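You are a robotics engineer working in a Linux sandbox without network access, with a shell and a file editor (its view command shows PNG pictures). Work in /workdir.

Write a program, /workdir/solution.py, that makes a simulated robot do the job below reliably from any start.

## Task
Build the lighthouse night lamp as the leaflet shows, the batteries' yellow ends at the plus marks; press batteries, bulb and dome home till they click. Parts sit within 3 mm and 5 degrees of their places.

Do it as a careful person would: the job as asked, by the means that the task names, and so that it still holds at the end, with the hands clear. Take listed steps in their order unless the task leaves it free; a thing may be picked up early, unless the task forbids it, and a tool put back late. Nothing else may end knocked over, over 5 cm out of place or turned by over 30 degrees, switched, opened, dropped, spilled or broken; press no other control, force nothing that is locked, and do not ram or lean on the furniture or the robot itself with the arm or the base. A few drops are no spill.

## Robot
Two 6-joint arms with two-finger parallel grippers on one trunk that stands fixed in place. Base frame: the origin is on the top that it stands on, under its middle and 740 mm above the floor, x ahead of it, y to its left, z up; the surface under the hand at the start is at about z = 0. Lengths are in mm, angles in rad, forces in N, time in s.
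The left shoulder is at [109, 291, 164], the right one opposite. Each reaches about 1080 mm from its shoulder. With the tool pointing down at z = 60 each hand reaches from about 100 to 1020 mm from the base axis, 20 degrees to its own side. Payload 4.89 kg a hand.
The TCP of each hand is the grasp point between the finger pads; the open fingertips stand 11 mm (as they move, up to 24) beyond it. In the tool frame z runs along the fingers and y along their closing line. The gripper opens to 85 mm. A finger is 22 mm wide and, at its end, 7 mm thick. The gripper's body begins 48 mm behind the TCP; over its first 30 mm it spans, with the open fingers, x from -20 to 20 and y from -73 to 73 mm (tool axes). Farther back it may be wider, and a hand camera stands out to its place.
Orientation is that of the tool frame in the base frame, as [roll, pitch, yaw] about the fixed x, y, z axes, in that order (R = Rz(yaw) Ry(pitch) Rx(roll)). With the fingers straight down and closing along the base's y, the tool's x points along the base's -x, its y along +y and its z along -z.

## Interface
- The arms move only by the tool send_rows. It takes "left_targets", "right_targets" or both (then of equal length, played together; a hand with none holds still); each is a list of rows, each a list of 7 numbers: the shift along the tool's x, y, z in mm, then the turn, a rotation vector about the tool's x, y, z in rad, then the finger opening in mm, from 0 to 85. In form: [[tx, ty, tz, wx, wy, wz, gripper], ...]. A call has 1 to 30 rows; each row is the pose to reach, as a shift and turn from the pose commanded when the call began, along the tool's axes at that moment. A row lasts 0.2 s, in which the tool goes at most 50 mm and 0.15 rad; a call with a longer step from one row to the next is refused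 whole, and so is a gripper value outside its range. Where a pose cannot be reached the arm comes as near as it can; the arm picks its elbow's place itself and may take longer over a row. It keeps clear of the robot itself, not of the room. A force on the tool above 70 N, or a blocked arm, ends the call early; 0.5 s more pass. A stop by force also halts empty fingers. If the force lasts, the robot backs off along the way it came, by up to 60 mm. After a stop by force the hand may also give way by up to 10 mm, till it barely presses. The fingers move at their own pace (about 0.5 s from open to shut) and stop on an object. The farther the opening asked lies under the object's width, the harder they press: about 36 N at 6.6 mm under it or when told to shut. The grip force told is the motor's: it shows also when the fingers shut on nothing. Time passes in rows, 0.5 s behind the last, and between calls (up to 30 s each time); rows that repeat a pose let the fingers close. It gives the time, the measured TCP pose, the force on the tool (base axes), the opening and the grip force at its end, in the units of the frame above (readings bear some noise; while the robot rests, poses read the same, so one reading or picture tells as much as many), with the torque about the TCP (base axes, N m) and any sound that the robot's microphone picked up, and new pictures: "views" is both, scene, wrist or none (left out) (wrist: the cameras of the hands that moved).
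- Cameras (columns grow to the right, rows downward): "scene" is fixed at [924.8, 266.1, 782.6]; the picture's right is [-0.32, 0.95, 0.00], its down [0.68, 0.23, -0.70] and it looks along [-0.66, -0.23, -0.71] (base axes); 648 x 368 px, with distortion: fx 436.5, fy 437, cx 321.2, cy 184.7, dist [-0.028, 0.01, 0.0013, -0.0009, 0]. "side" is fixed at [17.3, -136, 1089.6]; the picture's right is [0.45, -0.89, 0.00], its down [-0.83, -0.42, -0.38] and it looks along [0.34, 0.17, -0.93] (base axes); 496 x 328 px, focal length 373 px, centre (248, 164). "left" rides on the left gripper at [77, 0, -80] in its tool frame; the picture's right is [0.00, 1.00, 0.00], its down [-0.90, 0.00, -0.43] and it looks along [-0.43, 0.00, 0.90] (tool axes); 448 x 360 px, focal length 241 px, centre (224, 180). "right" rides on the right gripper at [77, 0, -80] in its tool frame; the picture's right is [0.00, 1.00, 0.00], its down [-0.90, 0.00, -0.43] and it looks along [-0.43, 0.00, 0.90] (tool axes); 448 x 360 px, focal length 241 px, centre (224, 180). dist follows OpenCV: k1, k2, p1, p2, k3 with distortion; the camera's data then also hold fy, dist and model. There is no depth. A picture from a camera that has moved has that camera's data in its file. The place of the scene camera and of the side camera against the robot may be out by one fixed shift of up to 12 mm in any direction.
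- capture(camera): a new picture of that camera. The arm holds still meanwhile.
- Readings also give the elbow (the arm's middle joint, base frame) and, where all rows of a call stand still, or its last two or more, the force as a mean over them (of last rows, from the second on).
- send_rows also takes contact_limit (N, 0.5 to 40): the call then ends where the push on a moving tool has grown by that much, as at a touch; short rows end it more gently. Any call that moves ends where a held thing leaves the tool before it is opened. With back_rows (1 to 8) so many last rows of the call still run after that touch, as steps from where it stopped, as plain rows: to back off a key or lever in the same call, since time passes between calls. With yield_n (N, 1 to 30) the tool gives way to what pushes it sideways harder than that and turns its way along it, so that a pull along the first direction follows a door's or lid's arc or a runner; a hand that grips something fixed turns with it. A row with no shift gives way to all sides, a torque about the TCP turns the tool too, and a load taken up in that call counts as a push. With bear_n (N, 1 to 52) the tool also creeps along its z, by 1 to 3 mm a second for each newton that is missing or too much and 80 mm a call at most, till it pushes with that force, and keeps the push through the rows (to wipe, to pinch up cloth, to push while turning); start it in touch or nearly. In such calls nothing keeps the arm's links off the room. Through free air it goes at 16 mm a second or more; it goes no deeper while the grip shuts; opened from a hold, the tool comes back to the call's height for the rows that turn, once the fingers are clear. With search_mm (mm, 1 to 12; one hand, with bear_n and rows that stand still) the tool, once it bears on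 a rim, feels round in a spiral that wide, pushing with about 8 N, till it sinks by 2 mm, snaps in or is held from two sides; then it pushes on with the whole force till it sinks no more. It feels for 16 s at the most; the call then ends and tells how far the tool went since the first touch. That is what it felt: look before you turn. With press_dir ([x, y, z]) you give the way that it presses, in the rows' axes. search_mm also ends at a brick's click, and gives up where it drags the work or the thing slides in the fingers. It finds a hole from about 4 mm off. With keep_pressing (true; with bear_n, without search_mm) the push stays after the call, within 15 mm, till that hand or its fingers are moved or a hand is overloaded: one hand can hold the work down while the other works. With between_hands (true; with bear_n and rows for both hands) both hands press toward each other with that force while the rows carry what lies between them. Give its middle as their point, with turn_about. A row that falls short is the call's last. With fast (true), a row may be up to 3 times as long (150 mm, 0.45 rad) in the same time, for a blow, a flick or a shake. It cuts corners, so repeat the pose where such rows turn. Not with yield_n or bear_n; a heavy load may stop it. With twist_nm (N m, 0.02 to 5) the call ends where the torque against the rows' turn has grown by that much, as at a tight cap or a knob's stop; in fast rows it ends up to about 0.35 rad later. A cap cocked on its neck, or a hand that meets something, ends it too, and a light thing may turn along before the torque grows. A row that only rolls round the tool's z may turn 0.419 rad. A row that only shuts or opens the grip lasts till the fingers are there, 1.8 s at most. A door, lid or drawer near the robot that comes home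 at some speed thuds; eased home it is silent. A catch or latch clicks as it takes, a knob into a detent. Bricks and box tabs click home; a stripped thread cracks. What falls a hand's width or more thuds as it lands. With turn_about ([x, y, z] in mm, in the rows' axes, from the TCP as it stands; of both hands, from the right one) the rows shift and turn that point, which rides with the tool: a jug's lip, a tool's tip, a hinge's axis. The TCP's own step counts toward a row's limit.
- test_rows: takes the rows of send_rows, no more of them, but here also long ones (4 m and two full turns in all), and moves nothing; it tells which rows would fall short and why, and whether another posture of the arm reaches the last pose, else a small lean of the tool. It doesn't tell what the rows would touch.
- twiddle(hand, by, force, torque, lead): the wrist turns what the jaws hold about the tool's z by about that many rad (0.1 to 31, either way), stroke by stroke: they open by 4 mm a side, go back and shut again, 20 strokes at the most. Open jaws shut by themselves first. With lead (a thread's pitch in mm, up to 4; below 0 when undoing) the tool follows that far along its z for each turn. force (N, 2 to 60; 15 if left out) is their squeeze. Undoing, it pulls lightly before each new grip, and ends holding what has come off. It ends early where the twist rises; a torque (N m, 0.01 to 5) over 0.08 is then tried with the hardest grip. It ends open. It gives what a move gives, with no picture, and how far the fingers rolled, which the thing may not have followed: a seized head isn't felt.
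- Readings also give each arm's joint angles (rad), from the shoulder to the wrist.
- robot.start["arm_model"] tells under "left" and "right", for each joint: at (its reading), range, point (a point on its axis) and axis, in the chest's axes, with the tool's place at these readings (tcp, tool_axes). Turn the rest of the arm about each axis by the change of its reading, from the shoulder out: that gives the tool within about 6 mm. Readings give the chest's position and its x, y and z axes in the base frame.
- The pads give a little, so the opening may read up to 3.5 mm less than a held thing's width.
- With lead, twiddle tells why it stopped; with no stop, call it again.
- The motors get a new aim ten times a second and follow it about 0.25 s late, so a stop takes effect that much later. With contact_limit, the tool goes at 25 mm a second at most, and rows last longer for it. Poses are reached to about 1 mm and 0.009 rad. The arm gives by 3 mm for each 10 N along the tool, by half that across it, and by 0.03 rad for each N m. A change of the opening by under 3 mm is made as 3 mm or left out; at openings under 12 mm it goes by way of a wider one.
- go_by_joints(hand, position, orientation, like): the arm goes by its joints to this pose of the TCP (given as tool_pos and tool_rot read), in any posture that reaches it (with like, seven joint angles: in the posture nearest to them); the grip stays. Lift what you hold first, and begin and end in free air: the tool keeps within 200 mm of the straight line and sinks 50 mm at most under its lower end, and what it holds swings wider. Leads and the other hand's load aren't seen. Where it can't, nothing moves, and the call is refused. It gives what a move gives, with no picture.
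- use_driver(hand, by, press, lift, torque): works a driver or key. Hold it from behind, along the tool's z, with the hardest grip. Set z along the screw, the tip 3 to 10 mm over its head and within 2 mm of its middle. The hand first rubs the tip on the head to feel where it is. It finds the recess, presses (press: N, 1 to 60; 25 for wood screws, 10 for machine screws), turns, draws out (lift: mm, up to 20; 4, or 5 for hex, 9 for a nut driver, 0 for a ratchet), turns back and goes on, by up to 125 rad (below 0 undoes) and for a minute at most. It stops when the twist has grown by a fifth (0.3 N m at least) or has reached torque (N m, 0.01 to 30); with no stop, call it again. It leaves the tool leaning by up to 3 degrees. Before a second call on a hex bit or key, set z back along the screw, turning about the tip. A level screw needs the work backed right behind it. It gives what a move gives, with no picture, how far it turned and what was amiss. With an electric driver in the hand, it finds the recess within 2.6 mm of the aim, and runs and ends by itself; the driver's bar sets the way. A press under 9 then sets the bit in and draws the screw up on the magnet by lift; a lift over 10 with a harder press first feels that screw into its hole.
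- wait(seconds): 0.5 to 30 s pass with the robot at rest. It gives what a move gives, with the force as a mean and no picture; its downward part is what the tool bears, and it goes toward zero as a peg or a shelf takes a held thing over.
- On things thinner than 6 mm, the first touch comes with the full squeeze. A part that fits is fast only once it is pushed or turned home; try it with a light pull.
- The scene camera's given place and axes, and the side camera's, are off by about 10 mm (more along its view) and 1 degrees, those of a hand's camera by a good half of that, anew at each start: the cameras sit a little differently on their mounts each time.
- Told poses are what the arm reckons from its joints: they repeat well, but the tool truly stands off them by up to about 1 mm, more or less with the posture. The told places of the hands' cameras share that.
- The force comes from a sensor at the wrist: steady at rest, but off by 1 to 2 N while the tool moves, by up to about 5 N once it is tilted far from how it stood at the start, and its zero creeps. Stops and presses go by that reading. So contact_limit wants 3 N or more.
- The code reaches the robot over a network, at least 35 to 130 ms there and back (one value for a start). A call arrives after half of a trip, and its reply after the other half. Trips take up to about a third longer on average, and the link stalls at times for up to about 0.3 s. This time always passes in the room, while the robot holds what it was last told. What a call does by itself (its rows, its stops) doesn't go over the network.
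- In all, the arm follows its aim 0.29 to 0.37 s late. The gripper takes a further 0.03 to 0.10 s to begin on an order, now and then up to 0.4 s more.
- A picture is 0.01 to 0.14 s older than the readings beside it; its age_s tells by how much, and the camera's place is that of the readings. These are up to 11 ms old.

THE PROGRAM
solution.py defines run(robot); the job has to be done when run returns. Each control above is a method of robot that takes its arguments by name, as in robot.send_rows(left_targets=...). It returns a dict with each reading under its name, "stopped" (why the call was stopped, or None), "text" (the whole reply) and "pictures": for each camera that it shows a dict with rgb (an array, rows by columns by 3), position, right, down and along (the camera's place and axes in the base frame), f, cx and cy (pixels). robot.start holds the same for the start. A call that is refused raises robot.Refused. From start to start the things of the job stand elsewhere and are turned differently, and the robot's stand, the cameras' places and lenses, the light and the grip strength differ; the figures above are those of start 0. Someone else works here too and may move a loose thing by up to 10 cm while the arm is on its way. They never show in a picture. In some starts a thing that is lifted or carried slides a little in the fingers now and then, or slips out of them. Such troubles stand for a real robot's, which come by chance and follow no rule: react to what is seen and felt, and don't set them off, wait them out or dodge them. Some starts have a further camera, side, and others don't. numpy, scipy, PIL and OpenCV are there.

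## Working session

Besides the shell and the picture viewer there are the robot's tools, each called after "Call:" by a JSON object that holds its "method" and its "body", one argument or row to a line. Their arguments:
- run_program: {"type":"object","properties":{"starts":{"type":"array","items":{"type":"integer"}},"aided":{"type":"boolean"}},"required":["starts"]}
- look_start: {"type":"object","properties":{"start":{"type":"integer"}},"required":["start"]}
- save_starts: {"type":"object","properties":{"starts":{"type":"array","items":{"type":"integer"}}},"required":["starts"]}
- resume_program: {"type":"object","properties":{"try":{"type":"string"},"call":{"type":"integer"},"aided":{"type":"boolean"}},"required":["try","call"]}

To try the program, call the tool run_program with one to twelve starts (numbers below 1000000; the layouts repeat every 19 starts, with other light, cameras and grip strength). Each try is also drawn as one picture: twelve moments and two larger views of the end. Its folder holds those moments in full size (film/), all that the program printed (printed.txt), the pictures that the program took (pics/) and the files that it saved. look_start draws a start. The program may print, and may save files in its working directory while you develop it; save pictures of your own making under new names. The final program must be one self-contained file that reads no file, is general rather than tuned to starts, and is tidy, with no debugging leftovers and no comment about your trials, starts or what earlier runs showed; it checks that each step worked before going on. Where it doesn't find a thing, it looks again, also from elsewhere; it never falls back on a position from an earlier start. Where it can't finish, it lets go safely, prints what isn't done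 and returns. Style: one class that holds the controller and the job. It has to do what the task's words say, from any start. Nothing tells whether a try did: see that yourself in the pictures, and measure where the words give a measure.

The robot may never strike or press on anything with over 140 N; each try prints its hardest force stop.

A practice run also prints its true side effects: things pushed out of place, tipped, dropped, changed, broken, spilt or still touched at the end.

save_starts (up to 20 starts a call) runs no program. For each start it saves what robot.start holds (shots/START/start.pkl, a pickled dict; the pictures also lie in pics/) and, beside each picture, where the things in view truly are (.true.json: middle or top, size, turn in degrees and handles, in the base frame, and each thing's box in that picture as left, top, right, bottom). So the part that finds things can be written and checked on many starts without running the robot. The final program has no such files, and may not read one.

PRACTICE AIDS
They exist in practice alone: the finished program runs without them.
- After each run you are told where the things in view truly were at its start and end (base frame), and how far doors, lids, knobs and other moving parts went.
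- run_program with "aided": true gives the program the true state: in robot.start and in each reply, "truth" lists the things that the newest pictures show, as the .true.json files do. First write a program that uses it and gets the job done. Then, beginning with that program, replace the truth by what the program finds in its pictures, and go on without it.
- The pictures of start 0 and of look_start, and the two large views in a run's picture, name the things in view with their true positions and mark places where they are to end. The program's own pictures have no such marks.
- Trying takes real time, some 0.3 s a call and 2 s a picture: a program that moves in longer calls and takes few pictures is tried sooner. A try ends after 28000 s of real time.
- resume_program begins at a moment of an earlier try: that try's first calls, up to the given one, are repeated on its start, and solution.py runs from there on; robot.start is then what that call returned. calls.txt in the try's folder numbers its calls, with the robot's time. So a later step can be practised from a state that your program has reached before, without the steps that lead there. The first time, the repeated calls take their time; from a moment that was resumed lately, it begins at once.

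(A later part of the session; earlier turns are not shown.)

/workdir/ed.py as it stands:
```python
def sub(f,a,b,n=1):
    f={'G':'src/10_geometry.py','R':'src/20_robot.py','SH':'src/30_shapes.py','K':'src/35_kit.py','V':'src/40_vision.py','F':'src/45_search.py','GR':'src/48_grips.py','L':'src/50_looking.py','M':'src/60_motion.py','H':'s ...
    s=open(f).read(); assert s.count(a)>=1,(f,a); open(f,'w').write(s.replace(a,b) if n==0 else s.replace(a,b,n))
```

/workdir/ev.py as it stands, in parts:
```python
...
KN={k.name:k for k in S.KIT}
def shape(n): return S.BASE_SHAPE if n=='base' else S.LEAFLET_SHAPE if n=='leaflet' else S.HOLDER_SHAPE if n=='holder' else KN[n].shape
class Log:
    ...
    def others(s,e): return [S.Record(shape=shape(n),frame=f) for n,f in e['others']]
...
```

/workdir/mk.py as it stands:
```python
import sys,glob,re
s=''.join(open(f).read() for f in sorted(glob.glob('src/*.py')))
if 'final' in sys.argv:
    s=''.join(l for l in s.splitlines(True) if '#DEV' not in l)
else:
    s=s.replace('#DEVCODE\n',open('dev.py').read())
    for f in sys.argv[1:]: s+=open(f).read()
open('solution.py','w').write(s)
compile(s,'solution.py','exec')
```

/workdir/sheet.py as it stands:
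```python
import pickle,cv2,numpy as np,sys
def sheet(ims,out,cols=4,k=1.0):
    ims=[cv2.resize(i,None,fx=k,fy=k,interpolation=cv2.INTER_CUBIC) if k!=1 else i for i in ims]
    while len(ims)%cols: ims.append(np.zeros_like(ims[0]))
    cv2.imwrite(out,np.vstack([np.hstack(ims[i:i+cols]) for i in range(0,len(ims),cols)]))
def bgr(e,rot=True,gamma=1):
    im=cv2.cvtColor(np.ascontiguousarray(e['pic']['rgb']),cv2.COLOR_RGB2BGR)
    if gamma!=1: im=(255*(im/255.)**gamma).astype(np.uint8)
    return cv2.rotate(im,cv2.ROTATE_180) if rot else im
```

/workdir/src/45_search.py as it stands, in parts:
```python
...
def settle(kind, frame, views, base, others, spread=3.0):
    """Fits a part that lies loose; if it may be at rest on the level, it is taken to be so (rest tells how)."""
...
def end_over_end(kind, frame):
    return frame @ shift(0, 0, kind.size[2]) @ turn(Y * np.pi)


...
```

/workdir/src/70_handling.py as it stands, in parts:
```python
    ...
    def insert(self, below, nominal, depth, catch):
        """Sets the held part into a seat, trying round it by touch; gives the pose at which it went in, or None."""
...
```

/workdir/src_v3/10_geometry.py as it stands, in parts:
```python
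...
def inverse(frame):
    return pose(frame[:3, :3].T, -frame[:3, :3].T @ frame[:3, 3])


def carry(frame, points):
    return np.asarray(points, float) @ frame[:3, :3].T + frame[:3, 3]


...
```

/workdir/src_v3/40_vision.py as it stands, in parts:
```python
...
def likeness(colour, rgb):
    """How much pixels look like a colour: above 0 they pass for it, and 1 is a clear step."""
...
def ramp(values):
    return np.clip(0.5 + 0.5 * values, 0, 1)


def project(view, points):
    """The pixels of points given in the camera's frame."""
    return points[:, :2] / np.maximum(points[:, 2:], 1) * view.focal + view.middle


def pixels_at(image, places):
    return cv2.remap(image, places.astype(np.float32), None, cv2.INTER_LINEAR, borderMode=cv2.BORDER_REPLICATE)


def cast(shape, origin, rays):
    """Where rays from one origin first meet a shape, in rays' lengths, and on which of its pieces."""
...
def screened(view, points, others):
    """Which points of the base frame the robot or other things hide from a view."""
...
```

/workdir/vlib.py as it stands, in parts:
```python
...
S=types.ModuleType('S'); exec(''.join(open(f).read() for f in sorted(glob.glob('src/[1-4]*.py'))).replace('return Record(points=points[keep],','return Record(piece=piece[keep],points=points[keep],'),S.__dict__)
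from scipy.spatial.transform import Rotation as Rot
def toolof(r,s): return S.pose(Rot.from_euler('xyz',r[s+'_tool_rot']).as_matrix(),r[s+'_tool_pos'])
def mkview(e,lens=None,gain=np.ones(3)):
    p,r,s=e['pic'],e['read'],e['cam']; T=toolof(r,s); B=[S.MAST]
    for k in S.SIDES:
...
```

```bash
cd /workdir && cat dev.py lg.sh ev.py; ls runs | tail -30
```

```text
    NM = {'battery': 'lamp battery', 'house': 'keeper house', 'roof': 'house roof', 'tree': 'poplar tree', 'gallery': 'lantern gallery', 'bulb': 'lantern bulb', 'tube': 'lantern tube', 'dome': 'lantern dome'}

    def dev_init(self):
        self.views, self.events, self.truth, self.calls = [], [], [], 0
        np.set_printoptions(suppress=True, linewidth=200)
        self.logf = open('dev.txt', 'w')
    def say(self, *words):
        print(f"{self.reading['clock']:.0f}s v{len(self.views) - 1}", *words, file=self.logf, flush=True)
    def sound(self):
        import re
        return re.findall(r'(?i)[^\n]*(?:sound|click|thud|crack|hear)[^\n]*', self.reading['text'])
    def dev_call(self, side, options):
        self.calls += 1
        if self.reading['stopped'] and not options.get('contact_limit', 9) < 5 or self.sound():
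            self.say('  STOP/SOUND', side, options, (self.reading['stopped'] or '')[:150], self.sound())
    def dev_view(self, view, shot):
        view.number = len(self.views); self.truth = self.reading.get('truth', self.truth)
        self.views.append(dict(png=cv2.imencode('.png', shot['rgb'])[1], side=view.side, tool=view.tool, focal=view.focal, middle=view.middle, balls=view.balls.astype(np.float32), truth=self.truth, clock=self.reading['clock'], width=self.width(view.side)))
    def dev_truth(self, kind, frame):
        name, mid = self.NM.get(kind.name, kind.name.replace(' ring', ' tower ring')), carry(frame, [0, 0, max(top_of(s) for s in kind.solids) / 2])
        ts = [t for t in self.truth if t['name'] == name]
        if not ts: return ''
        t = min(ts, key=lambda t: np.linalg.norm(mid - t['centre']))
        return f"T{t['centre']} err{(mid - t['centre']).round(1)} tilt {t['tilt']} yaw {t['yaw']}"
    def dev_event(self, what, kind, frame, views, others, **more):
        self.events.append(dict(what=what, kind=kind, frame=frame, views=[v.number for v in views], others=[(getattr(o, 'kind', None) and o.kind.name or ('base' if o.shape is BASE_SHAPE else 'leaflet'), o.frame) for o in others], **more))
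    def dev_part(self, what, part, found, views=()):
        if not what and found.score > LIKELY: return
        f = found.frame
        self.dev_event(what, part.kind.name, f, views, self.known(part), start=part.frame)
        self.say(what or 'neighbour', part.kind.name, f"sc {found.score:.2f} sh {found.shown:.1f} rest {getattr(found, 'rest', '-')}", carry(f, part.kind.centre).round(1), 'd', (carry(f, part.kind.centre) - carry(part.frame, part.kind.centre)).round(1), f"tilt {np.degrees(np.arccos(np.clip(f[2, 2], -1, 1))):.1f} yaw {np.degrees(yaw_of(f)):.1f}", self.dev_truth(part.kind, f))
    def dev_short(self, side, poses, answer):
        k = int(re.search(r'row (\d+)', answer).group(1)) - 1; sc = self.scene(side, parked=False); o = []
        for t in poses[max(k - 1, 0):k + 1]:
            q = joints_for(side, t); o += [None] if q is None else [q.round(3).tolist(), clearance(side, q, self.width(side), sc)[0].round(1)]
        self.say('SHORT', side, k, o, self.joints(OTHER[side]).round(2), answer[answer.find('(row'):][:90])
    def dev_final(self):
        for az in (180, 100, 260):
            v = self.look_at(carry(self.base, (-30, 0, 110)), 230, 40 * DEG, azimuth=az * DEG, screens=False)
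            if v: self.say('final', [(p.kind.name[:8], round(j.score, 2), round(j.shown, 1)) for p in self.parts for j in [judge(p.shape, p.frame, [v], self.known(p))] if j.shown > .2])
        for az in (180, 90):
            v = self.look_at(carry(self.base, (*TOWER_AT, 165)), 130, 30 * DEG, azimuth=az * DEG, screens=False)
    def dev_hold(self, f, view):
        kind, old = self.held.part.kind, self.held.gripped
        self.dev_event('hold', kind.name, f.frame, [view], [], start=view.tool @ old)
        self.say('  hold', 'SLID' if f.slid else '', f"sc {f.score:.2f} sh {f.shown:.2f} {(carry(inverse(view.tool) @ f.frame, kind.centre) - carry(old, kind.centre)).round(1)} {np.degrees(turn_between(inverse(old), inverse(f.frame) @ view.tool)).round()} w {self.width(view.side)}", self.dev_truth(kind, f.frame))
    def dev_work(self):
        try:
            self.work()
        finally:
            self.dev_end()
    def dev_aim(self, below, found, nominal, views, others):
        self.dev_event('aim', below.kind.name if hasattr(below, 'kind') else 'base' if below.shape is BASE_SHAPE else 'holder', found.frame, views, others, start=nominal)
        self.say('  aim', f"sc {found.score:.2f} sh {found.shown:.2f}", (found.frame - nominal)[:3, 3].round(2), round(np.degrees(wrap(yaw_of(found.frame) - yaw_of(nominal))), 2))
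    def dev_plan(self, part, plan, direct):
        if plan is None: return self.say('plan', part.kind.name, None)
        pick, put = part.frame @ plan.grip.local, plan.goal @ plan.grip.local
        self.say('plan', part.kind.name, 'direct' if direct else f'stage {plan.goal[:3, 3].round()}', plan.side, f"cost {plan.cost:.2f} w {plan.grip.width}/{plan.opening:.0f} skew {plan.grip.skew} lean {np.degrees(np.arccos(min(1, -pick[2, 2]))):.0f}/{np.degrees(np.arccos(min(1, -put[2, 2]))):.0f}", plan.grip.local[:3, 3].round(1))
    def dev_end(self):
        import pickle, time
        pickle.dump(dict(views=self.views, events=self.events, lens=self.lens, gain=self.gain, base=self.base, leaflet=self.leaflet), open('log.pkl', 'wb'))
        print('clock', round(self.reading['clock']), 'cpu', round(time.process_time()), 'calls', self.calls, 'views', len(self.views))
#!/bin/bash
# lg.sh RUN FROM TO : compact log
sed -n "/$2/,/$3/p" runs/$1/dev.txt | grep -v -E "STOP/SOUND.*bear_n" | sed -E 's/T\[/[/; s/ +/ /g; s/\.0,/,/g; s/\.0\]/]/g; s/stopped in row/row/; s/\[\]$//; s/\[ /[/g; s/-0\. /0 /g; s/0\. /0 /g; s/ skew 0 / /' | cut -c1-${4:-190}
from vlib import *
KN={k.name:k for k in S.KIT}
def shape(n): return S.BASE_SHAPE if n=='base' else S.LEAFLET_SHAPE if n=='leaflet' else S.HOLDER_SHAPE if n=='holder' else KN[n].shape
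class Log:
    def __init__(s,d):
        s.d=d; s.__dict__.update(pickle.load(open(f'runs/{d}/log.pkl','rb'))); s.cache={}
    def view(s,n):
        if n not in s.cache:
            v=s.views[n]; raw=cv2.imdecode(v['png'],1)
            s.cache[n]=S.Record(raw=raw,image=cv2.GaussianBlur(raw.astype(np.float32),(0,0),.6)*s.gain[v['side']],tool=v['tool'],camera=v['tool']@s.lens[v['side']],focal=v['focal'],middle=v['middle'],balls=v['balls'],side=v['side'],fields={},carried=[],truth=v['truth'],number=n)
        return s.cache[n]
    def others(s,e): return [S.Record(shape=shape(n),frame=f) for n,f in e['others']]
    def draw(s,e,size=400,margin=1.3,frame=None): return [draw(shape(e['kind']),e['frame'] if frame is None else frame,s.view(n),s.others(e),size,margin,label=f"v{n} {e['what']}") for n in e['views']]
if __name__=='__main__':
    import sys
    ims=[]
    for a in sys.argv[1:]:
        d,*ns=a.split(':'); L=Log(d)
        for n in ns:
            if n[0]=='r': ims.append(cv2.resize(L.view(int(n[1:])).raw[::-1,::-1,::-1],(400,400)))
            else: ims+=[i for e in L.events if e['views'] and e['views'][-1]==int(n.rstrip('ah')) and (n[-1] not in 'ah' or e['what'][0]==n[-1]) for i in L.draw(e)]
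    sheet(ims,'v/a.png',min(4,len(ims)))
014_start21
014_start30
014_start33
014_start35
015_start38
015_start39
015_start42
015_start49
016_start41
016_start43
016_start45
016_start48
016_start53
016_start56
016_start58
016_start68
017_start87
018_start101
018_start103
018_start104
018_start106
018_start107
018_start108
018_start109
018_start111
018_start112
018_start95
018_start97
018_start98
019_start3
```

```bash
cd /workdir && ./lg.sh 018_start103 "plan tree" "PLACED tree" 200 | head -70
```

```text
408s v57 plan tree direct right cost 0.07 w 23.5/34 lean 0/0 [0 0 41.7]
414s v58 last tree sc 0.76 sh 4.0 rest - [161.2 -36.9 27.8] d [0 -0.1 0 ] tilt 0.0 yaw 1.5 [161, -37, 28] err[0.2 0.1 0 ] tilt 0 yaw 29.0
420s v58 gripped 24.0 23.5 [-0.1 0.7 0 ] [0.6, 0.7, 0.2] 28.8
424s v59 hold sc 0.69 sh 0.77 [0.4 0 0.2] [0 0 0.] w 23.6 [284, -58, 103] err[-0.3 0.1 -0.6] tilt 0 yaw 3.0
424s v59 aim sc 0.83 sh 0.50 [-0.44 0.16 -0.01] -0.12
427s v60 hold sc 0.69 sh 0.75 [0.4 0 0.1] [0 0 -0.] w 23.2 [282, -58, 74] err[0.6 0.5 0 ] tilt 0 yaw 3.0
427s v60 aim sc 0.79 sh 0.87 [-0.34 0.31 -0.13] -0.02
434s v60 felt 7.08 [-0.1, 0.7, 1] row 10 
441s v60 felt 6.98 [0.1, 1.7, 0.9] row 8 ( 
448s v60 felt 7.28 [0.4, 0.3, 0.7] row 7 ( 
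457s v60 felt -0.02 [1.7, 1.1, 0.6] row 18 
457s v60 in at (0, 1) [281.9 -58.7 28.9]
466s v62 built tree sc 0.81 sh 2.0 rest - [281.3 -58.3 57.1] d [-0.7 0.4 0.4] tilt 0.4 yaw -90.2 [282, -58, 57] err[-0.7 -0.3 0.3] tilt 0 yaw 3.0
466s v62 PLACED tree [282, -58, 57] err[-0.7 -0.3 0 ] tilt 0 yaw 3.0
475s v64 plan tree direct right cost 0.12 w 23.5/34 lean 0/0 [0 0 41.7]
483s v65 last tree sc 0.76 sh 4.0 rest - [123. 96.5 27.8] d [0.2 -0.4 0 ] tilt 0.0 yaw -2.5 [123, 97, 28] err[0 -0.5 0 ] tilt 0 yaw -62.0
491s v65 gripped 23.2 23.5 [-0.6 -0.1 0.2] [0, 1.1, 0.3] 28.3
498s v66 hold sc 0.74 sh 0.74 [0.1 0.1 -0.1] [0 0 -0.] w 23.2 [283, -171, 102] err[-0.1 -0.1 -0.2] tilt 0 yaw -105.0
498s v66 aim sc 0.61 sh 0.28 [-0.05 0.33 -0.02] -0.06
501s v67 hold sc 0.72 sh 0.74 [0.1 0 -0.1] [0 0 -0.] w 23.2 [282, -170, 75] err[0.7 -0.6 -0.6] tilt 1 yaw -105.0
501s v67 aim sc 0.79 sh 0.50 [-0.03 0.3 -0.04] -0.06
507s v67 felt 0.03 [0.5, 0.6, 0.6] row 20 
507s v67 in at (0, 0) [282.7 -171. 29. ]
518s v69 built tree sc 0.79 sh 2.0 rest - [282.5 -171.7 57.4] d [-0.3 -0.8 0.6] tilt 1.2 yaw -90.2 [283, -171, 57] err[-0.6 -0.7 0.6] tilt 0 yaw -105.0
518s v69 PLACED tree [283, -171, 57] err[-0.5 -0.7 0 ] tilt 0 yaw -105.0
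```

```bash
cd /workdir && cat > t/probe.py <<'EOF'
import re,glob,sys
for f in sorted(glob.glob('runs/01[68]*/dev.txt')):
    L=open(f).read().splitlines()
    cur=None
    for l in L:
        m=re.search(r' plan (tree|bulb) (direct|stage \[[^\]]*\]) (\w+) cost \S+ w (\S+) skew \S+ lean (\d+)/(\d+)',l)
        if ' plan ' in l:
            if cur and cur['n']: print(cur['s'],'n',cur['n'],cur.get('in','X'),cur['h'][:10],cur['hold'][:1],cur['aim'][-1:])
            cur=None
        if m and (m.group(1)=='tree' and m.group(2)=='direct' or m.group(1)=='bulb'):
            cur=dict(s=f"{f.split('/')[1][9:]} {m.group(1)} {m.group(2)[:6]} {m.group(3)} {m.group(5)}/{m.group(6)}",n=0,h=[],hold=[],aim=[])
        elif cur:
            if 'felt' in l: cur['n']+=1; cur['h'].append(round(float(l.split('felt')[1].split()[0]),1))
            if 'in at' in l: cur['in']=re.search(r'in at (\([^)]*\))',l).group(1)
            if '  aim' in l: cur['aim'].append(re.search(r'\[[^\]]*\]',l).group(0).replace('  ',' '))
EOF
python3 t/probe.py | grep " tree " | cut -c1-170
```

```text
43 tree direct right 0/0 n 5 (0, -1) [7.2, 7.3, 7.5, 8.6, 0.1] [] ['[-0.02 -0.33 -0.34]']
43 tree direct right 0/0 n 1 (0, 0) [0.1] [] ['[-0.08 -0.41 0.01]']
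45 tree direct right 0/0 n 6 (2, 0) [9.1, 7.5, 9.5, 8.3, 9.3, 0.4] [] ['[ 0.65 -0.23 -0.4 ]']
45 tree direct left 0/0 n 7 (0, 0) [6.9, 6.5, 7.9, 7.1, 6.9, 7.4, -0.4] [] ['[-0.23 0.3  0.05]']
48 tree direct left 0/0 n 2 (1, 0) [6.7, 2.8] [] ['[-0.27 -0.64 -0.25]']
48 tree direct left 0/0 n 2 (1, 0) [7.6, 0.1] [] ['[ 0.55 -0.57 -0.36]']
53 tree direct left 0/0 n 1 (0, 0) [0.4] [] ['[ 0.34 -0.54 -0.23]']
53 tree direct left 0/0 n 1 (0, 0) [0.1] [] ['[ 0.77 -0.64 -0.02]']
56 tree direct right 0/0 n 1 (0, 0) [0.0] [] ['[ 0.06 -0.71 -0.35]']
56 tree direct left 0/0 n 1 (0, 0) [-0.1] [] ['[ 1.08 -0.59 -0.18]']
58 tree direct right 0/0 n 15 (2, 1.2) [8.7, 7.7, 9.2, 7.7, 8.2, 7.3, 7.7, 9.5, 7.1, 9.5] [] ['[ 0.26 -0.16 -0.36]']
58 tree direct right 0/0 n 2 (1, 0) [7.0, 0.6] [] ['[ 0.3 -0.92 -0.04]']
68 tree direct left 0/0 n 1 (0, 0) [0.3] [] ['[ 1.49 0.21 -0.19]']
68 tree direct right 0/0 n 1 (0, 0) [0.1] [] ['[ 0.61 0.24 -0.4 ]']
101 tree direct right 0/0 n 4 (0, 1) [7.3, 7.2, 8.5, 0.1] [] ['[-0.03 -0.54 -0.27]']
101 tree direct left 0/0 n 1 (0, 0) [-0.5] [] ['[ 1.31 -1.99 -0.16]']
103 tree direct right 0/0 n 4 (0, 1) [7.1, 7.0, 7.3, -0.0] [] ['[-0.34 0.31 -0.13]']
103 tree direct right 0/0 n 1 (0, 0) [0.0] [] ['[-0.03 0.3 -0.04]']
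104 tree direct right 0/0 n 1 (0, 0) [0.2] [] ['[-0.23 -0.36 -0.19]']
104 tree direct right 0/0 n 2 (1, 0) [7.1, 0.0] [] ['[ 0.33 -0.8  0.14]']
106 tree direct left 0/0 n 1 (0, 0) [-0.1] [] ['[ 0.78 0.31 -0.17]']
106 tree direct right 0/0 n 2 (1, 0) [6.6, -0.4] [] ['[ 0.56 0.14 -0.05]']
107 tree direct right 0/0 n 2 (1, 0) [7.7, 0.5] [] ['[-0.21 -0.41 -0.54]']
107 tree direct right 0/0 n 2 (1, 0) [7.2, 0.5] [] ['[ 0.47 -0.21 -0.42]']
108 tree direct left 0/0 n 2 (1, 0) [8.8, 0.9] [] ['[ 0.16 -1.35 -0.46]']
108 tree direct left 0/0 n 1 (0, 0) [0.2] [] ['[ 0.2 -1.07 -0.15]']
109 tree direct left 0/0 n 6 (2, 0) [7.9, 7.4, 9.2, 7.4, 8.3, 0.1] [] ['[ 0.71 0.13 -0.02]']
109 tree direct right 0/0 n 20 X [7.0, 7.2, 9.1, 7.7, 7.8, 7.5, 7.5, 9.1, 6.8, 8.6] [] ['[ 0.75 0.55 -0.11]']
109 tree direct right 0/0 n 2 (1, 0) [7.7, 0.5] [] ['[ 0.77 -0.07 -0.34]']
111 tree direct right 0/0 n 5 (0, -1) [6.6, 8.0, 7.4, 7.9, -0.4] [] ['[0.34 0.09 0.06]']
111 tree direct right 0/0 n 2 (1, 0) [7.2, -0.2] [] ['[0.6 0.92 0.18]']
112 tree direct left 0/0 n 2 (1, 0) [8.0, 1.2] [] ['[-0.01 0.15 -0.12]']
112 tree direct left 0/0 n 2 (1, 0) [7.1, 0.2] [] ['[ 0.15 0.73 -0.03]']
95 tree direct left 0/0 n 9 (1, 1) [7.6, 7.1, 8.2, 7.9, 8.0, 7.5, 7.8, 9.0, -0.1] [] ['[ 0.96 -0.25 -0.15]']
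95 tree direct left 0/0 n 7 (0, 0) [6.3, 7.0, 8.6, 7.4, 6.9, 7.3, -0.1] [] ['[ 0.69 0.4 -0.13]']
97 tree direct left 0/0 n 21 X [7.1, 7.1, 9.0, 8.1, 7.2, 7.0, 7.7, 9.0, 7.9, 8.3] [] ['[ 0.96 0.24 -0.13]']
97 tree direct left 0/0 n 11 (1, -1) [8.4, 7.4, 9.3, 8.4, 7.8, 7.1, 7.8, 9.2, 8.1, 9.3] [] ['[ 0.91 0.2 -0.27]']
97 tree direct left 0/0 n 2 (1, 0) [7.5, 0.2] [] ['[ 1.23 -0.14 -0.19]']
98 tree direct left 0/0 n 2 (1, 0) [8.7, 0.3] [] ['[ 0.98 -0.4 -0.21]']
98 tree direct right 0/0 n 1 (0, 0) [-0.1] [] ['[ 0.49 -0.59 -0.17]']
```

```bash
cd /workdir && python3 t/probe.py | grep " bulb " | cut -c1-150
```

```text
43 bulb stage  right 0/0 n 1 X [0.0] [] []
43 bulb stage  right 45/45 n 6 (2, 0) [5.1, 5.0, 5.7, 5.5, 5.7, 0.3] [] ['[-2.25 0.11 -0.21]']
43 bulb direct right 0/0 n 4 (0, 1) [4.7, 4.1, 5.0, 2.1] [] ['[ 0.57 -0.1 -0.29]']
45 bulb stage  right 0/0 n 1 X [-0.4] [] []
45 bulb stage  right 45/45 n 2 (1, 0) [5.2, 0.5] [] ['[ 1.73 -0.54 -0.44]']
45 bulb direct right 0/0 n 1 (0, 0) [1.8] [] ['[ 0.74 0.25 -0.17]']
48 bulb stage  right 0/0 n 1 X [-0.2] [] []
48 bulb stage  right 45/45 n 11 (1, -1) [6.0, 4.9, 5.7, 5.8, 5.8, 5.0, 5.6, 6.0, 5.7, 6.0] [] ['[ 1.02 0.79 -0.84]']
48 bulb direct right 0/0 n 1 (0, 0) [2.0] [] ['[ 0.88 -0.76 -0.59]']
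53 bulb stage  left 45/45 n 4 (0, 1) [4.3, 4.4, 5.0, 1.8] [] ['[-0.27 -0.26 0.02]']
53 bulb direct right 0/0 n 1 (0, 0) [1.6] [] ['[-1.5  0.29 -0.26]']
56 bulb stage  left 45/45 n 1 (0, 0) [0.5] [] ['[-1.12 -0.13 -0. ]']
56 bulb direct right 0/0 n 1 (0, 0) [1.6] [] ['[-0.58 0.15 -0.48]']
58 bulb stage  right 0/0 n 1 X [-0.2] [] []
58 bulb stage  right 45/45 n 3 (-1, 0) [4.5, 4.8, -0.1] [] ['[-0.56 0.08 -0.01]']
58 bulb direct right 0/0 n 1 (0, 0) [1.9] [] ['[-0.1 -1.19 -0.53]']
68 bulb stage  right 5/30 n 1 X [-0.2] [] []
68 bulb stage  right 60/30 n 2 (1, 0) [4.3, 0.3] [] ['[-0.11 -0.04 -0.48]']
68 bulb direct right 0/0 n 1 (0, 0) [1.9] [] ['[ 0.46 -0.49 -0.15]']
101 bulb stage  right 3/30 n 1 X [-0.9] [] []
101 bulb stage  right 45/45 n 1 (0, 0) [-0.3] [] ['[-1.71 -0.17 0.01]']
101 bulb direct right 0/0 n 2 (1, 0) [4.7, 2.7] [] ['[-1.05 0.56 -0.01]']
103 bulb stage  right 45/45 n 1 (0, 0) [0.5] [] ['[-1.26 -0.57 -0.05]']
103 bulb direct right 0/0 n 1 (0, 0) [1.4] [] ['[-1.07 0.11 -0.06]']
104 bulb stage  left 45/45 n 7 (0, 0) [5.1, 5.9, 4.6, 5.7, 5.2, 6.0, 0.6] [] ['[-0.88 -0.52 -0. ]']
104 bulb direct right 0/0 n 1 (0, 0) [1.8] [] ['[ 0.32 -0.97 -0.34]']
106 bulb stage  right 5/30 n 1 X [-0.3] [] []
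106 bulb stage  right 45/45 n 1 (0, 0) [0.0] [] ['[-0.19 0.69 -0.3 ]']
106 bulb direct right 0/0 n 1 (0, 0) [1.8] [] ['[-0.61 1.26 -0.07]']
107 bulb stage  right 45/45 n 2 (1, 0) [4.8, 0.1] [] ['[-1.81 1.93 -0.51]']
107 bulb direct right 0/0 n 2 (1, 0) [4.0, 1.6] [] ['[-0.12 -0.7 -0.51]']
108 bulb stage  right 9/15 n 1 (0, 0) [1.0] [] ['[-0.73 1.16 -0.29]']
108 bulb stage  left 35/60 n 7 (0, 0) [3.8, 4.2, 4.0, 4.5, 4.4, 5.1, -0.3] [] ['[-0.21 -0.17 -0. ]']
108 bulb direct right 0/0 n 1 (0, 0) [2.0] [] ['[ 0.41 -0.09 -0.25]']
109 bulb stage  right 15/15 n 1 X [-0.2] [] []
109 bulb stage  right 45/45 n 1 (0, 0) [0.5] [] ['[-0.59 -0.05 0.01]']
109 bulb direct right 0/0 n 2 (1, 0) [3.8, 3.6] [] ['[ 1.47 0.14 -0.43]']
111 bulb stage  right 38/30 n 21 X [5.4, 6.2, 6.5, 6.2, 6.2, 6.8, 5.9, 6.5, 6.7, 6.1] [] ['[-0.38 -0.62 -0. ]']
111 bulb stage  right 37/30 n 21 X [5.2, 5.2, 5.7, 5.5, 6.0, 6.0, 5.1, 6.7, 5.4, 5.3] [] ['[-0.46 -0.5 -0. ]']
111 bulb stage  right 39/30 n 21 X [5.0, 5.8, 6.0, 6.0, 6.2, 6.3, 5.2, 6.3, 6.1, 5.7] [] ['[-0.32 -0.51 -0.01]']
111 bulb stage  right 37/30 n 21 X [4.5, 5.3, 5.0, 5.3, 5.0, 6.2, 4.6, 6.2, 5.3, 5.4] [] ['[-0.17 -0.4 -0. ]']
111 bulb stage  right 40/30 n 21 X [5.2, 5.6, 5.9, 5.5, 5.8, 6.2, 5.3, 6.9, 5.9, 6.7] [] ['[-0.31 -0.74 0. ]']
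111 bulb stage  right 40/30 n 21 X [5.3, 5.7, 5.8, 5.7, 5.5, 6.4, 4.9, 6.4, 5.5, 6.0] [] ['[-0.29 -0.66 -0.01]']
111 bulb stage  right 39/30 n 21 X [5.0, 5.0, 5.9, 5.2, 4.9, 5.8, 5.1, 6.7, 6.2, 6.2] [] ['[-0.09 -0.6 -0.01]']
111 bulb stage  right 10/30 n 1 X [-0.2] [] []
111 bulb stage  left 45/45 n 14 (-3, 0) [5.0, 5.1, 4.5, 5.1, 5.3, 5.1, 5.1, 4.2, 5.2, 4.5] [] ['[-0.34 1.04 -0.39]']
111 bulb direct right 0/0 n 1 (0, 0) [2.2] [] ['[ 0.63 0.01 -0.26]']
112 bulb stage  left 60/30 n 1 (0, 0) [0.3] [] ['[ 0.52 -0.25 -0.58]']
112 bulb direct right 0/0 n 2 (1, 0) [4.8, 2.4] [] ['[-0.44 -0.53 -0.23]']
95 bulb stage  right 15/0 n 1 X [0.1] [] []
95 bulb stage  left 45/45 n 4 (0, 1) [4.8, 4.8, 4.8, 0.5] [] ['[-0.75 -0.4  0. ]']
95 bulb direct right 0/0 n 4 (0, 1) [4.7, 4.5, 4.5, 2.0] [] ['[-0.72 0.3 -0.51]']
97 bulb stage  right 0/0 n 1 X [-0.3] [] []
97 bulb stage  right 45/45 n 1 (0, 0) [-0.3] [] ['[ 1.16 -1.01 -0.53]']
97 bulb direct right 0/0 n 1 (0, 0) [2.1] [] ['[ 0.15 0.71 -0.48]']
```

```bash
cd /workdir && grep -n -E "bulb" runs/018_start111/dev.txt | sed -E 's/T\[/[/; s/ +/ /g' | cut -c1-170 | head -40
```

```text
13:78s v13 found bulb sc 0.65 sh 3.0 rest - [185.5 401.2 7.9] d [0. 0. 0.] tilt 89.9 yaw 167.8 [186.0, 401.0, 9.0] err[ 0.5 0. -1.1] tilt 114 yaw -151.0
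167:686s v99 refit bulb sc 0.66 sh 2.0 rest None [188. 400.1 11.1] d [ 3.4 -1.4 4. ] tilt 67.7 yaw -4.4 [185.0, 401.0, 9.0] err[ 2.1 -0.7 1.7] tilt 114 yaw -151.0
168:686s v99 plan bulb stage [236. 365. 14.] right cost 4.27 w 14/24 skew 0 lean 38/30 [15.6 0. 28.1]
169:692s v100 last bulb sc 0.56 sh 4.0 rest - [187.9 400.1 10.9] d [-0.1 0.1 -0.2] tilt 67.5 yaw 165.8 [185.0, 401.0, 9.0] err[ 2. -0.7 1.5] tilt 114 yaw -151.0
204:854s v110 refit bulb sc 0.52 sh 2.0 rest None [187.5 399.7 10.7] d [-0.6 -0. -0.1] tilt 66.8 yaw 165.8 [186.0, 400.0, 9.0] err[ 0.6 -0.1 1.3] tilt 114 yaw -153.0
205:854s v110 plan bulb stage [236. 365. 14.] right cost 4.18 w 14/24 skew 0 lean 37/30 [15.6 0. 28.1]
206:862s v111 last bulb sc 0.48 sh 4.0 rest - [187.3 399.8 10.4] d [-0.2 0.1 -0.3] tilt 66.5 yaw 166.4 [186.0, 400.0, 9.0] err[ 0.4 -0. 1. ] tilt 114 yaw -153.0
241:1024s v121 refit bulb sc 0.57 sh 2.0 rest None [186.5 399.6 10.1] d [-0. 0.1 -0.2] tilt 69.0 yaw 165.6 [185.0, 400.0, 9.0] err[ 0.6 -0.2 0.8] tilt 113 yaw -157.0
242:1024s v121 plan bulb stage [236. 365. 14.] right cost 4.42 w 14/24 skew 0 lean 39/30 [15.6 0. 28.1]
243:1032s v122 last bulb sc 0.50 sh 4.0 rest - [186.6 399.6 10.2] d [0.1 0. 0.1] tilt 69.0 yaw 166.9 [185.0, 400.0, 9.0] err[ 0.7 -0.2 0.9] tilt 113 yaw -157.0
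278:1192s v132 refit bulb sc 0.54 sh 2.0 rest None [185.8 399.4 10.2] d [-0.7 -0.1 0.1] tilt 67.3 yaw -7.0 [184.0, 400.0, 9.0] err[ 0.9 -0.4 0.8] tilt 113 yaw -160.0
279:1192s v132 plan bulb stage [236. 365. 14.] right cost 4.25 w 14/24 skew 0 lean 37/30 [16.1 0. 30.3]
280:1200s v133 last bulb sc 0.48 sh 4.0 rest - [185.9 399.5 10.1] d [ 0.1 0.1 -0.1] tilt 67.5 yaw 166.2 [184.0, 400.0, 9.0] err[ 1. -0.3 0.7] tilt 113 yaw -160.0
315:1356s v143 refit bulb sc 0.60 sh 2.0 rest None [186.2 399.5 10.2] d [ 0.5 -0.1 0.1] tilt 69.6 yaw 165.7 [184.0, 400.0, 9.0] err[ 1.3 -0.3 0.8] tilt 112 yaw -156.0
316:1356s v143 plan bulb stage [236. 365. 14.] right cost 4.42 w 14/24 skew 0 lean 40/30 [16.1 0. 30.3]
317:1364s v144 last bulb sc 0.45 sh 4.0 rest - [186.3 399.4 10.3] d [ 0.1 -0.1 0.1] tilt 69.7 yaw 166.9 [184.0, 400.0, 9.0] err[ 1.4 -0.4 0.9] tilt 112 yaw -156.0
352:1515s v154 refit bulb sc 0.59 sh 2.0 rest None [186.6 399.1 10.7] d [ 0.3 -0.3 0.2] tilt 69.6 yaw -7.7 [184.0, 400.0, 9.0] err[ 1.7 -0.7 1.4] tilt 112 yaw -158.0
353:1515s v154 plan bulb stage [236. 365. 14.] right cost 4.33 w 14/24 skew 0 lean 40/30 [14.9 0. 29.3]
354:1523s v155 last bulb sc 0.44 sh 4.0 rest - [186.2 399.2 10.4] d [-0.4 0.1 -0.3] tilt 69.4 yaw 167.4 [184.0, 400.0, 9.0] err[ 1.3 -0.6 1. ] tilt 112 yaw -158.0
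356:1540s v159 refit bulb sc 0.57 sh 2.0 rest None [186.9 398.8 10.8] d [ 0.3 -0.2 0. ] tilt 68.6 yaw 168.1 [184.0, 400.0, 9.0] err[ 2. -1. 1.4] tilt 112 yaw -158.0
357:1540s v159 plan bulb stage [236. 365. 14.] right cost 4.27 w 14/24 skew 0 lean 39/30 [14.9 0. 29.3]
358:1547s v160 last bulb sc 0.43 sh 4.0 rest - [186.8 398.9 10.6] d [-0.1 0.1 -0.1] tilt 68.5 yaw 167.7 [184.0, 400.0, 9.0] err[ 1.8 -0.9 1.3] tilt 112 yaw -158.0
360:1564s v164 refit bulb sc 0.60 sh 2.0 rest None [186.3 399.3 10. ] d [-0.6 0.5 -0.8] tilt 69.7 yaw 165.6 [184.0, 400.0, 9.0] err[ 1.4 -0.5 0.7] tilt 112 yaw -158.0
361:1564s v164 plan bulb stage [236. 365. 14.] right cost 4.44 w 14/24 skew 0 lean 40/30 [16.1 0. 30.3]
362:1572s v165 last bulb sc 0.47 sh 4.0 rest - [186.3 399.3 10.1] d [ 0. -0. 0.1] tilt 69.8 yaw 166.8 [184.0, 400.0, 9.0] err[ 1.4 -0.5 0.8] tilt 112 yaw -158.0
397:1727s v175 refit bulb sc 0.59 sh 2.0 rest None [186.2 399.1 10.2] d [ 0.1 -0.1 0.1] tilt 69.2 yaw 167.4 [184.0, 400.0, 9.0] err[ 1.3 -0.7 0.9] tilt 112 yaw -155.0
398:1727s v175 plan bulb stage [236. 365. 14.] right cost 4.35 w 14/24 skew 0 lean 39/30 [16.1 0. 30.3]
399:1735s v176 last bulb sc 0.46 sh 4.0 rest - [185.9 399.2 10. ] d [-0.3 0.1 -0.2] tilt 69.1 yaw 168.6 [184.0, 400.0, 9.0] err[ 1. -0.6 0.7] tilt 112 yaw -155.0
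434:1902s v186 refit bulb sc 0.58 sh 2.0 rest None [185.8 400. 9.8] d [-0.2 0. -0.5] tilt 70.5 yaw 170.8 [184.0, 400.0, 9.0] err[0.9 0.2 0.5] tilt 112 yaw -155.0
435:1902s v186 plan bulb stage [236. 365. 14.] right cost 4.41 w 14/24 skew 0 lean 41/30 [16.1 0. 30.3]
436:1910s v187 last bulb sc 0.45 sh 4.0 rest - [185.9 399.9 9.9] d [ 0. -0.1 0.1] tilt 70.6 yaw 169.9 [184.0, 400.0, 9.0] err[1. 0.1 0.6] tilt 112 yaw -155.0
438:1927s v191 refit bulb sc 0.76 sh 2.0 rest None [182.4 400.5 8.7] d [-3.4 0.5 -1.1] tilt 110.1 yaw 168.5 [184.0, 400.0, 9.0] err[-0.7 0.3 -0. ] tilt 112 yaw -155.0
439:1927s v191 plan bulb stage [304. 353. 16.] right cost 4.84 w 14/24 skew 0 lean 10/30 [20.6 -0. 9.6]
440:1938s v192 last bulb sc 0.73 sh 4.0 rest - [182.6 400.5 8.8] d [ 0.1 -0. 0.1] tilt 110.2 yaw -10.8 [184.0, 400.0, 9.0] err[-0.5 0.3 0.1] tilt 112 yaw -155.0
444:1972s v195 refit bulb sc 0.60 sh 2.0 rest 1 [314.6 360.1 16. ] d [-0.5 0.3 0.2] tilt 90.0 yaw 31.1 [313.0, 359.0, 16.0] err[0.7 0.6 0. ] tilt 90 yaw 120.0
445:1972s v195 plan bulb stage [236. 365. 14.] left cost 6.57 w 14/24 skew 0 lean 45/45 [19.1 -0. 28.2]
446:1988s v196 last bulb sc 0.64 sh 4.0 rest - [314.5 360. 16. ] d [-0.1 -0.2 0. ] tilt 90.0 yaw -148.5 [313.0, 359.0, 16.0] err[0.6 0.4 0. ] tilt 90 yaw 120.0
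471:2102s v202 refit bulb sc 0.62 sh 2.0 rest 0 [235.2 365.2 25.3] d [-0.5 -3.2 0.1] tilt 0.0 yaw -93.6 [235.0, 365.0, 24.0] err[0.2 0.2 0.3] tilt 0 yaw -109.0
472:2102s v202 plan bulb direct right cost 0.65 w 14/24 skew 0 lean 0/0 [ 0. 0. 33.5]
473:2114s v203 last bulb sc 0.72 sh 4.0 rest - [235.2 365.2 25.3] d [ 0. -0. 0.] tilt 0.0 yaw -93.5 [235.0, 365.0, 24.0] err[0.2 0.2 0.3] tilt 0 yaw -109.0
```

```bash
cd /workdir && cat vlib.py | head -40 && python3 - <<'EOF'
from ed import sub
sub('V','''def mount_camera(''','''def colouring(shape, frame, views, others):
    """The share of a shape's visible faces that have their colours in the pictures."""
    inner, passes = shape.middle + 0.75 * (shape.points - shape.middle), []
    for view in views:
        eye = carry(inverse(frame), view.camera[:3, 3])
        corners = np.vstack([share * inner + (1 - share) * shape.middle for share in (0.4, 0.8, 1.2)])
        reach, piece = cast(shape, eye, corners - eye)
        met = np.isfinite(reach)
        points = carry(frame, eye + reach[met, None] * (corners[met] - eye))
        if len(points):
            pixels = pixels_at(view.image, project(view, carry(inverse(view.camera), points))[None])[0]
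            free = ~screened(view, points, others)
            passes += [ramp(likeness(colour, pixel)) for colour, pixel in zip(shape.colours[piece[met]][free], pixels[free])]
    return float(np.mean(passes)) if passes else 0.0


def mount_camera(''')
EOF
python3 mk.py
cat > t/flip.py <<'EOF'
import sys; sys.path.insert(0,'.')
from ev import *
import glob,os
from multiprocessing import Pool
NM={'bulb':'lantern bulb','battery':'lamp battery','tree':'poplar tree'}
def job(d):
    L=Log(d); out=[]
    for e in L.events:
        if e['what']=='refit' and e['kind']=='bulb':
            k=KN[e['kind']]; views=[L.view(n) for n in e['views']]; others=L.others(e)
            ts=[t for t in views[-1].truth if t['name']==NM[e['kind']]]
            if not ts: continue
            t=ts[0]
            a=S.settle(k,e['frame'],views,L.base,others)
            b=S.settle(k,S.end_over_end(k,a.frame),views,L.base,others)
            f=lambda r:f"sc {r.score:.2f} col {S.colouring(k.shape,r.frame,views,others):.2f} tilt {np.degrees(np.arccos(np.clip(r.frame[2,2],-1,1))):.0f} rest {r.rest}"
            out.append(f"{d[9:]} v{e['views'][-1]} T{t['tilt']} | {f(a)} | {f(b)}")
    return out
if __name__=='__main__':
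    ds=[os.path.basename(p) for p in sorted(glob.glob('runs/01[68]*'))]
    with Pool(2) as p:
        for o in p.imap(job,ds): print('\n'.join(o))
EOF
export OMP_NUM_THREADS=1 OPENBLAS_NUM_THREADS=1; python3 t/flip.py
```

```text
import pickle,glob,json,numpy as np,cv2
from sheet import sheet
import types
S=types.ModuleType('S'); exec(''.join(open(f).read() for f in sorted(glob.glob('src/[1-4]*.py'))).replace('return Record(points=points[keep],','return Record(piece=piece[keep],points=points[keep],'),S.__dict__)
from scipy.spatial.transform import Rotation as Rot
def toolof(r,s): return S.pose(Rot.from_euler('xyz',r[s+'_tool_rot']).as_matrix(),r[s+'_tool_pos'])
def mkview(e,lens=None,gain=np.ones(3)):
    p,r,s=e['pic'],e['read'],e['cam']; T=toolof(r,s); B=[S.MAST]
    for k in S.SIDES:
        q=np.delete(r[k+'_joint angles'],2); B.append(np.column_stack([S.arm_at(k,q)[1][0],S.ARM_RADII])[:(len(S.ARM_RADII) if k!=s else 35)])
        c=S.SHOULDER*S.MIRROR[k]; B.append(S.beads((c[0],c[1],10),(c[0],c[1],170),7,70))
    h=S.hand_balls(r[s+'_gripper_width']); h=h[h[:,0]<30]; h=h[h[:,2]>-110]
    B.append(np.column_stack([S.carry(T,h[:,:3]),h[:,3]+1.2]))
    return S.Record(image=cv2.GaussianBlur(p['rgb'].astype(np.float32),(0,0),.6)*np.float32(gain),raw=p['rgb'],tool=T,camera=T@(S.LENS if lens is None else lens),focal=p['f'],middle=np.array([p['cx']-.5,p['cy']-.5]),balls=np.vstack(B),side=s,name=e['name'],fields={},carried=[])
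def draw(shape,frame,v,others=(),size=400,margin=1.35,gamma=.8,label=None):
    c=S.carry(S.inverse(v.camera)@frame,shape.middle); m=S.project(v,c[None])[0]; r=min(shape.radius*v.focal/c[2]*margin,230); k=size/2/r
    A=np.array([[-k,0,size/2+k*m[0]],[0,-k,size/2+k*m[1]]])
    im=cv2.warpAffine(np.ascontiguousarray((255*(v.raw[...,::-1]/255.)**gamma).astype(np.uint8)),A,(size,size),flags=cv2.INTER_CUBIC)
    e=S.outline(shape,frame,v,others)
    if e:
        S.match(e,2)
        for p,o,me in zip(e.places,e.offsets,e.merits):
            q=A@np.r_[p,1]; cv2.circle(im,(int(q[0]*16),int(q[1]*16)),20,(0,255,0) if me*np.exp(-.5*(o/.9)**2)>.5 else (255,0,255),-1,cv2.LINE_AA,4)
        cv2.putText(im,f'{S.support(e):.2f} {e.share:.2f} {label or ""}',(3,14),0,.5,(0,0,0),2); cv2.putText(im,f'{S.support(e):.2f} {e.share:.2f} {label or ""}',(3,14),0,.5,(255,255,255))
    return im
def truth(s):
    seen={}
    for f in sorted(glob.glob(f'shots/{s%19}/pics/*.true.json')):
        for t in json.load(open(f))['things']: seen[(t['name'],tuple(t['centre']))]=t
    return list(seen.values())
from scipy.optimize import least_squares
def refit(make,P,inst,reach=2.5,fixed=(),sig=3):
    """inst: list of (frame,views,others); one update of the shape parameters"""
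    sh=make(P); E=[]
    for F,V,O in inst:
        for v in V:
            e=S.outline(sh,F,v,O)
            if e: S.match(e,reach); E.append((S.inverse(v.camera)@F,e))
    keys=[k for k in P if k not in fixed]; x0=np.array([P[k] for k in keys],float)
    def res(x):

43 v120 T90 | sc 0.82 col 0.97 tilt 90 rest 1 | sc 0.44 col 0.81 tilt 90 rest 1
43 v124 T90 | sc 0.62 col 0.89 tilt 90 rest 1 | sc 0.46 col 0.85 tilt 90 rest 1
43 v129 T0 | sc 0.72 col 1.00 tilt 0 rest 0 | sc 0.50 col 0.60 tilt 177 rest None
45 v101 T90 | sc 0.73 col 0.93 tilt 90 rest 1 | sc 0.39 col 0.81 tilt 90 rest 1
45 v105 T90 | sc 0.64 col 0.91 tilt 90 rest 1 | sc 0.40 col 0.86 tilt 90 rest 1
45 v110 T0 | sc 0.61 col 1.00 tilt 0 rest 0 | sc 0.44 col 0.60 tilt 175 rest None
48 v107 T90 | sc 0.78 col 0.97 tilt 90 rest 1 | sc 0.42 col 0.78 tilt 90 rest 1
48 v111 T90 | sc 0.76 col 0.98 tilt 90 rest 1 | sc 0.41 col 0.83 tilt 90 rest 1
48 v118 T0 | sc 0.57 col 1.00 tilt 0 rest 0 | sc 0.46 col 0.62 tilt 174 rest None
53 v102 T90 | sc 0.80 col 0.96 tilt 90 rest 1 | sc 0.44 col 0.70 tilt 90 rest 1
53 v107 T0 | sc 0.67 col 1.00 tilt 0 rest 0 | sc 0.48 col 0.50 tilt 177 rest None
56 v120 T90 | sc 0.69 col 0.98 tilt 90 rest 1 | sc 0.34 col 0.79 tilt 90 rest 1
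56 v125 T0 | sc 0.76 col 1.00 tilt 0 rest 0 | sc 0.53 col 0.59 tilt 178 rest None
58 v108 T90 | sc 0.65 col 0.97 tilt 90 rest 1 | sc 0.43 col 0.81 tilt 90 rest 1
58 v112 T90 | sc 0.60 col 0.96 tilt 90 rest 1 | sc 0.41 col 0.90 tilt 90 rest 1
58 v117 T0 | sc 0.63 col 1.00 tilt 0 rest 0 | sc 0.44 col 0.51 tilt 176 rest Nonemultiprocessing.pool.RemoteTraceback: 
"""
Traceback (most recent call last):
  File "/workdir/t/flip.py", line 7, in job
    L=Log(d); out=[]
  File "/workdir/ev.py", line 6, in __init__
    s.d=d; s.__dict__.update(pickle.load(open(f'runs/{d}/log.pkl','rb'))); s.cache={}
                                         ~~~~^^^^^^^^^^^^^^^^^^^^^^^^^^
FileNotFoundError: [Errno 2] No such file or directory: 'runs/016_start68/log.pkl'
"""

The above exception was the direct cause of the following exception:

Traceback (most recent call last):
  File "/workdir/t/flip.py", line 22, in <module>
    for o in p.imap(job,ds): print('\n'.join(o))
             ~~~~~~^^^^^^^^
FileNotFoundError: [Errno 2] No such file or directory: 'runs/016_start68/log.pkl'
```

```bash
cd /workdir && sed -i "s#ds=\[.*#ds=[p.split('/')[1] for p in sorted(glob.glob('runs/018*/log.pkl'))]#" t/flip.py && export OMP_NUM_THREADS=1 OPENBLAS_NUM_THREADS=1; python3 t/flip.py
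```

```text
101 v28 T127 | sc 0.56 col 0.94 tilt 55 rest None | sc 0.50 col 0.48 tilt 127 rest None
101 v131 T126 | sc 0.73 col 0.91 tilt 124 rest None | sc 0.61 col 0.63 tilt 55 rest None
101 v136 T126 | sc 0.65 col 0.81 tilt 124 rest None | sc 0.61 col 0.77 tilt 55 rest None
101 v140 T90 | sc 0.66 col 0.96 tilt 90 rest 1 | sc 0.40 col 0.87 tilt 90 rest 1
101 v145 T0 | sc 0.79 col 1.00 tilt 0 rest 0 | sc 0.55 col 0.59 tilt 178 rest None
103 v106 T90 | sc 0.67 col 0.87 tilt 90 rest 1 | sc 0.42 col 0.75 tilt 90 rest 1
103 v111 T0 | sc 0.73 col 1.00 tilt 0 rest 0 | sc 0.48 col 0.58 tilt 177 rest None
104 v96 T90 | sc 0.77 col 0.95 tilt 90 rest 1 | sc 0.46 col 0.78 tilt 90 rest 1
104 v102 T0 | sc 0.69 col 1.00 tilt 0 rest 0 | sc 0.47 col 0.59 tilt 174 rest None
106 v96 T127 | sc 0.65 col 0.82 tilt 126 rest None | sc 0.57 col 0.70 tilt 56 rest None
106 v100 T90 | sc 0.62 col 0.87 tilt 90 rest 1 | sc 0.44 col 0.84 tilt 90 rest 1
106 v105 T0 | sc 0.65 col 1.00 tilt 0 rest 0 | sc 0.47 col 0.61 tilt 176 rest None
107 v99 T90 | sc 0.70 col 0.91 tilt 90 rest 1 | sc 0.44 col 0.85 tilt 90 rest 1
107 v104 T0 | sc 0.57 col 1.00 tilt 0 rest 0 | sc 0.45 col 0.62 tilt 174 rest None
108 v99 T90 | sc 0.72 col 0.99 tilt 8 rest None | sc 0.49 col 0.54 tilt 170 rest None
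108 v104 T96 | sc 0.74 col 0.98 tilt 95 rest None | sc 0.41 col 0.79 tilt 85 rest None
108 v110 T0 | sc 0.73 col 1.00 tilt 0 rest 0 | sc 0.51 col 0.49 tilt 177 rest None
109 v110 T90 | sc 0.63 col 0.87 tilt 90 rest 1 | sc 0.44 col 0.82 tilt 90 rest 1
109 v115 T90 | sc 0.60 col 0.83 tilt 90 rest 1 | sc 0.45 col 0.76 tilt 90 rest 1
109 v119 T90 | sc 0.68 col 0.95 tilt 90 rest 1 | sc 0.43 col 0.83 tilt 90 rest 1
109 v124 T0 | sc 0.61 col 1.00 tilt 0 rest 0 | sc 0.45 col 0.59 tilt 173 rest None
111 v99 T114 | sc 0.65 col 0.51 tilt 68 rest None | sc 0.66 col 0.77 tilt 113 rest None
111 v110 T114 | sc 0.52 col 0.49 tilt 67 rest None | sc 0.68 col 0.83 tilt 113 rest None
111 v121 T113 | sc 0.58 col 0.51 tilt 69 rest None | sc 0.74 col 0.85 tilt 112 rest None
111 v132 T113 | sc 0.54 col 0.53 tilt 68 rest None | sc 0.74 col 0.85 tilt 111 rest None
111 v143 T112 | sc 0.60 col 0.52 tilt 70 rest None | sc 0.76 col 0.85 tilt 111 rest None
111 v154 T112 | sc 0.59 col 0.50 tilt 70 rest None | sc 0.77 col 0.84 tilt 111 rest None
111 v159 T112 | sc 0.56 col 0.50 tilt 69 rest None | sc 0.75 col 0.85 tilt 111 rest None
111 v164 T112 | sc 0.59 col 0.54 tilt 70 rest None | sc 0.76 col 0.85 tilt 110 rest None
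111 v175 T112 | sc 0.59 col 0.53 tilt 69 rest None | sc 0.76 col 0.84 tilt 111 rest None
111 v186 T112 | sc 0.59 col 0.53 tilt 71 rest None | sc 0.73 col 0.86 tilt 110 rest None
111 v191 T112 | sc 0.76 col 0.85 tilt 110 rest None | sc 0.58 col 0.54 tilt 69 rest None
111 v195 T90 | sc 0.60 col 0.93 tilt 90 rest 1 | sc 0.40 col 0.82 tilt 90 rest 1
111 v202 T0 | sc 0.61 col 1.00 tilt 0 rest 0 | sc 0.45 col 0.66 tilt 177 rest None
112 v92 T90 | sc 0.81 col 0.97 tilt 90 rest 1 | sc 0.46 col 0.79 tilt 90 rest 1
112 v97 T0 | sc 0.80 col 1.00 tilt 0 rest 0 | sc 0.54 col 0.59 tilt 177 rest None
95 v106 T90 | sc 0.69 col 0.96 tilt 90 rest 1 | sc 0.34 col 0.85 tilt 90 rest 1
95 v110 T90 | sc 0.61 col 0.99 tilt 90 rest 1 | sc 0.36 col 0.79 tilt 90 rest 1
95 v115 T0 | sc 0.70 col 1.00 tilt 0 rest 0 | sc 0.49 col 0.49 tilt 176 rest None
97 v106 T90 | sc 0.74 col 0.93 tilt 90 rest 1 | sc 0.41 col 0.81 tilt 90 rest 1
97 v110 T90 | sc 0.74 col 0.97 tilt 90 rest 1 | sc 0.40 col 0.78 tilt 90 rest 1
97 v115 T0 | sc 0.56 col 1.00 tilt 0 rest 0 | sc 0.43 col 0.60 tilt 176 rest None
98 v101 T90 | sc 0.67 col 0.90 tilt 90 rest 1 | sc 0.46 col 0.76 tilt 90 rest 1
98 v106 T90 | sc 0.00 col 0.06 tilt 90 rest 1 | sc 0.00 col 0.06 tilt 90 rest 1
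98 v109 T90 | sc 0.79 col 0.92 tilt 90 rest 1 | sc 0.48 col 0.81 tilt 90 rest 1
98 v113 T90 | sc 0.77 col 0.92 tilt 90 rest 1 | sc 0.47 col 0.81 tilt 90 rest 1
98 v117 T90 | sc 0.79 col 0.93 tilt 90 rest 1 | sc 0.51 col 0.82 tilt 90 rest 1
98 v121 T90 | sc 0.78 col 0.93 tilt 90 rest 1 | sc 0.50 col 0.83 tilt 90 rest 1
98 v125 T90 | sc 0.79 col 0.94 tilt 90 rest 1 | sc 0.47 col 0.82 tilt 90 rest 1
98 v129 T90 | sc 0.77 col 0.92 tilt 90 rest 1 | sc 0.50 col 0.83 tilt 90 rest 1
98 v133 T90 | sc 0.80 col 0.94 tilt 90 rest 1 | sc 0.48 col 0.81 tilt 90 rest 1
98 v137 T90 | sc 0.80 col 0.93 tilt 90 rest 1 | sc 0.49 col 0.82 tilt 90 rest 1
98 v141 T90 | sc 0.80 col 0.93 tilt 90 rest 1 | sc 0.49 col 0.81 tilt 90 rest 1
98 v145 T90 | sc 0.76 col 0.93 tilt 90 rest 1 | sc 0.48 col 0.81 tilt 90 rest 1
98 v149 T90 | sc 0.79 col 0.93 tilt 90 rest 1 | sc 0.49 col 0.82 tilt 90 rest 1
98 v153 T90 | sc 0.79 col 0.93 tilt 90 rest 1 | sc 0.49 col 0.81 tilt 90 rest 1
98 v157 T90 | sc 0.80 col 0.93 tilt 90 rest 1 | sc 0.49 col 0.82 tilt 90 rest 1
```

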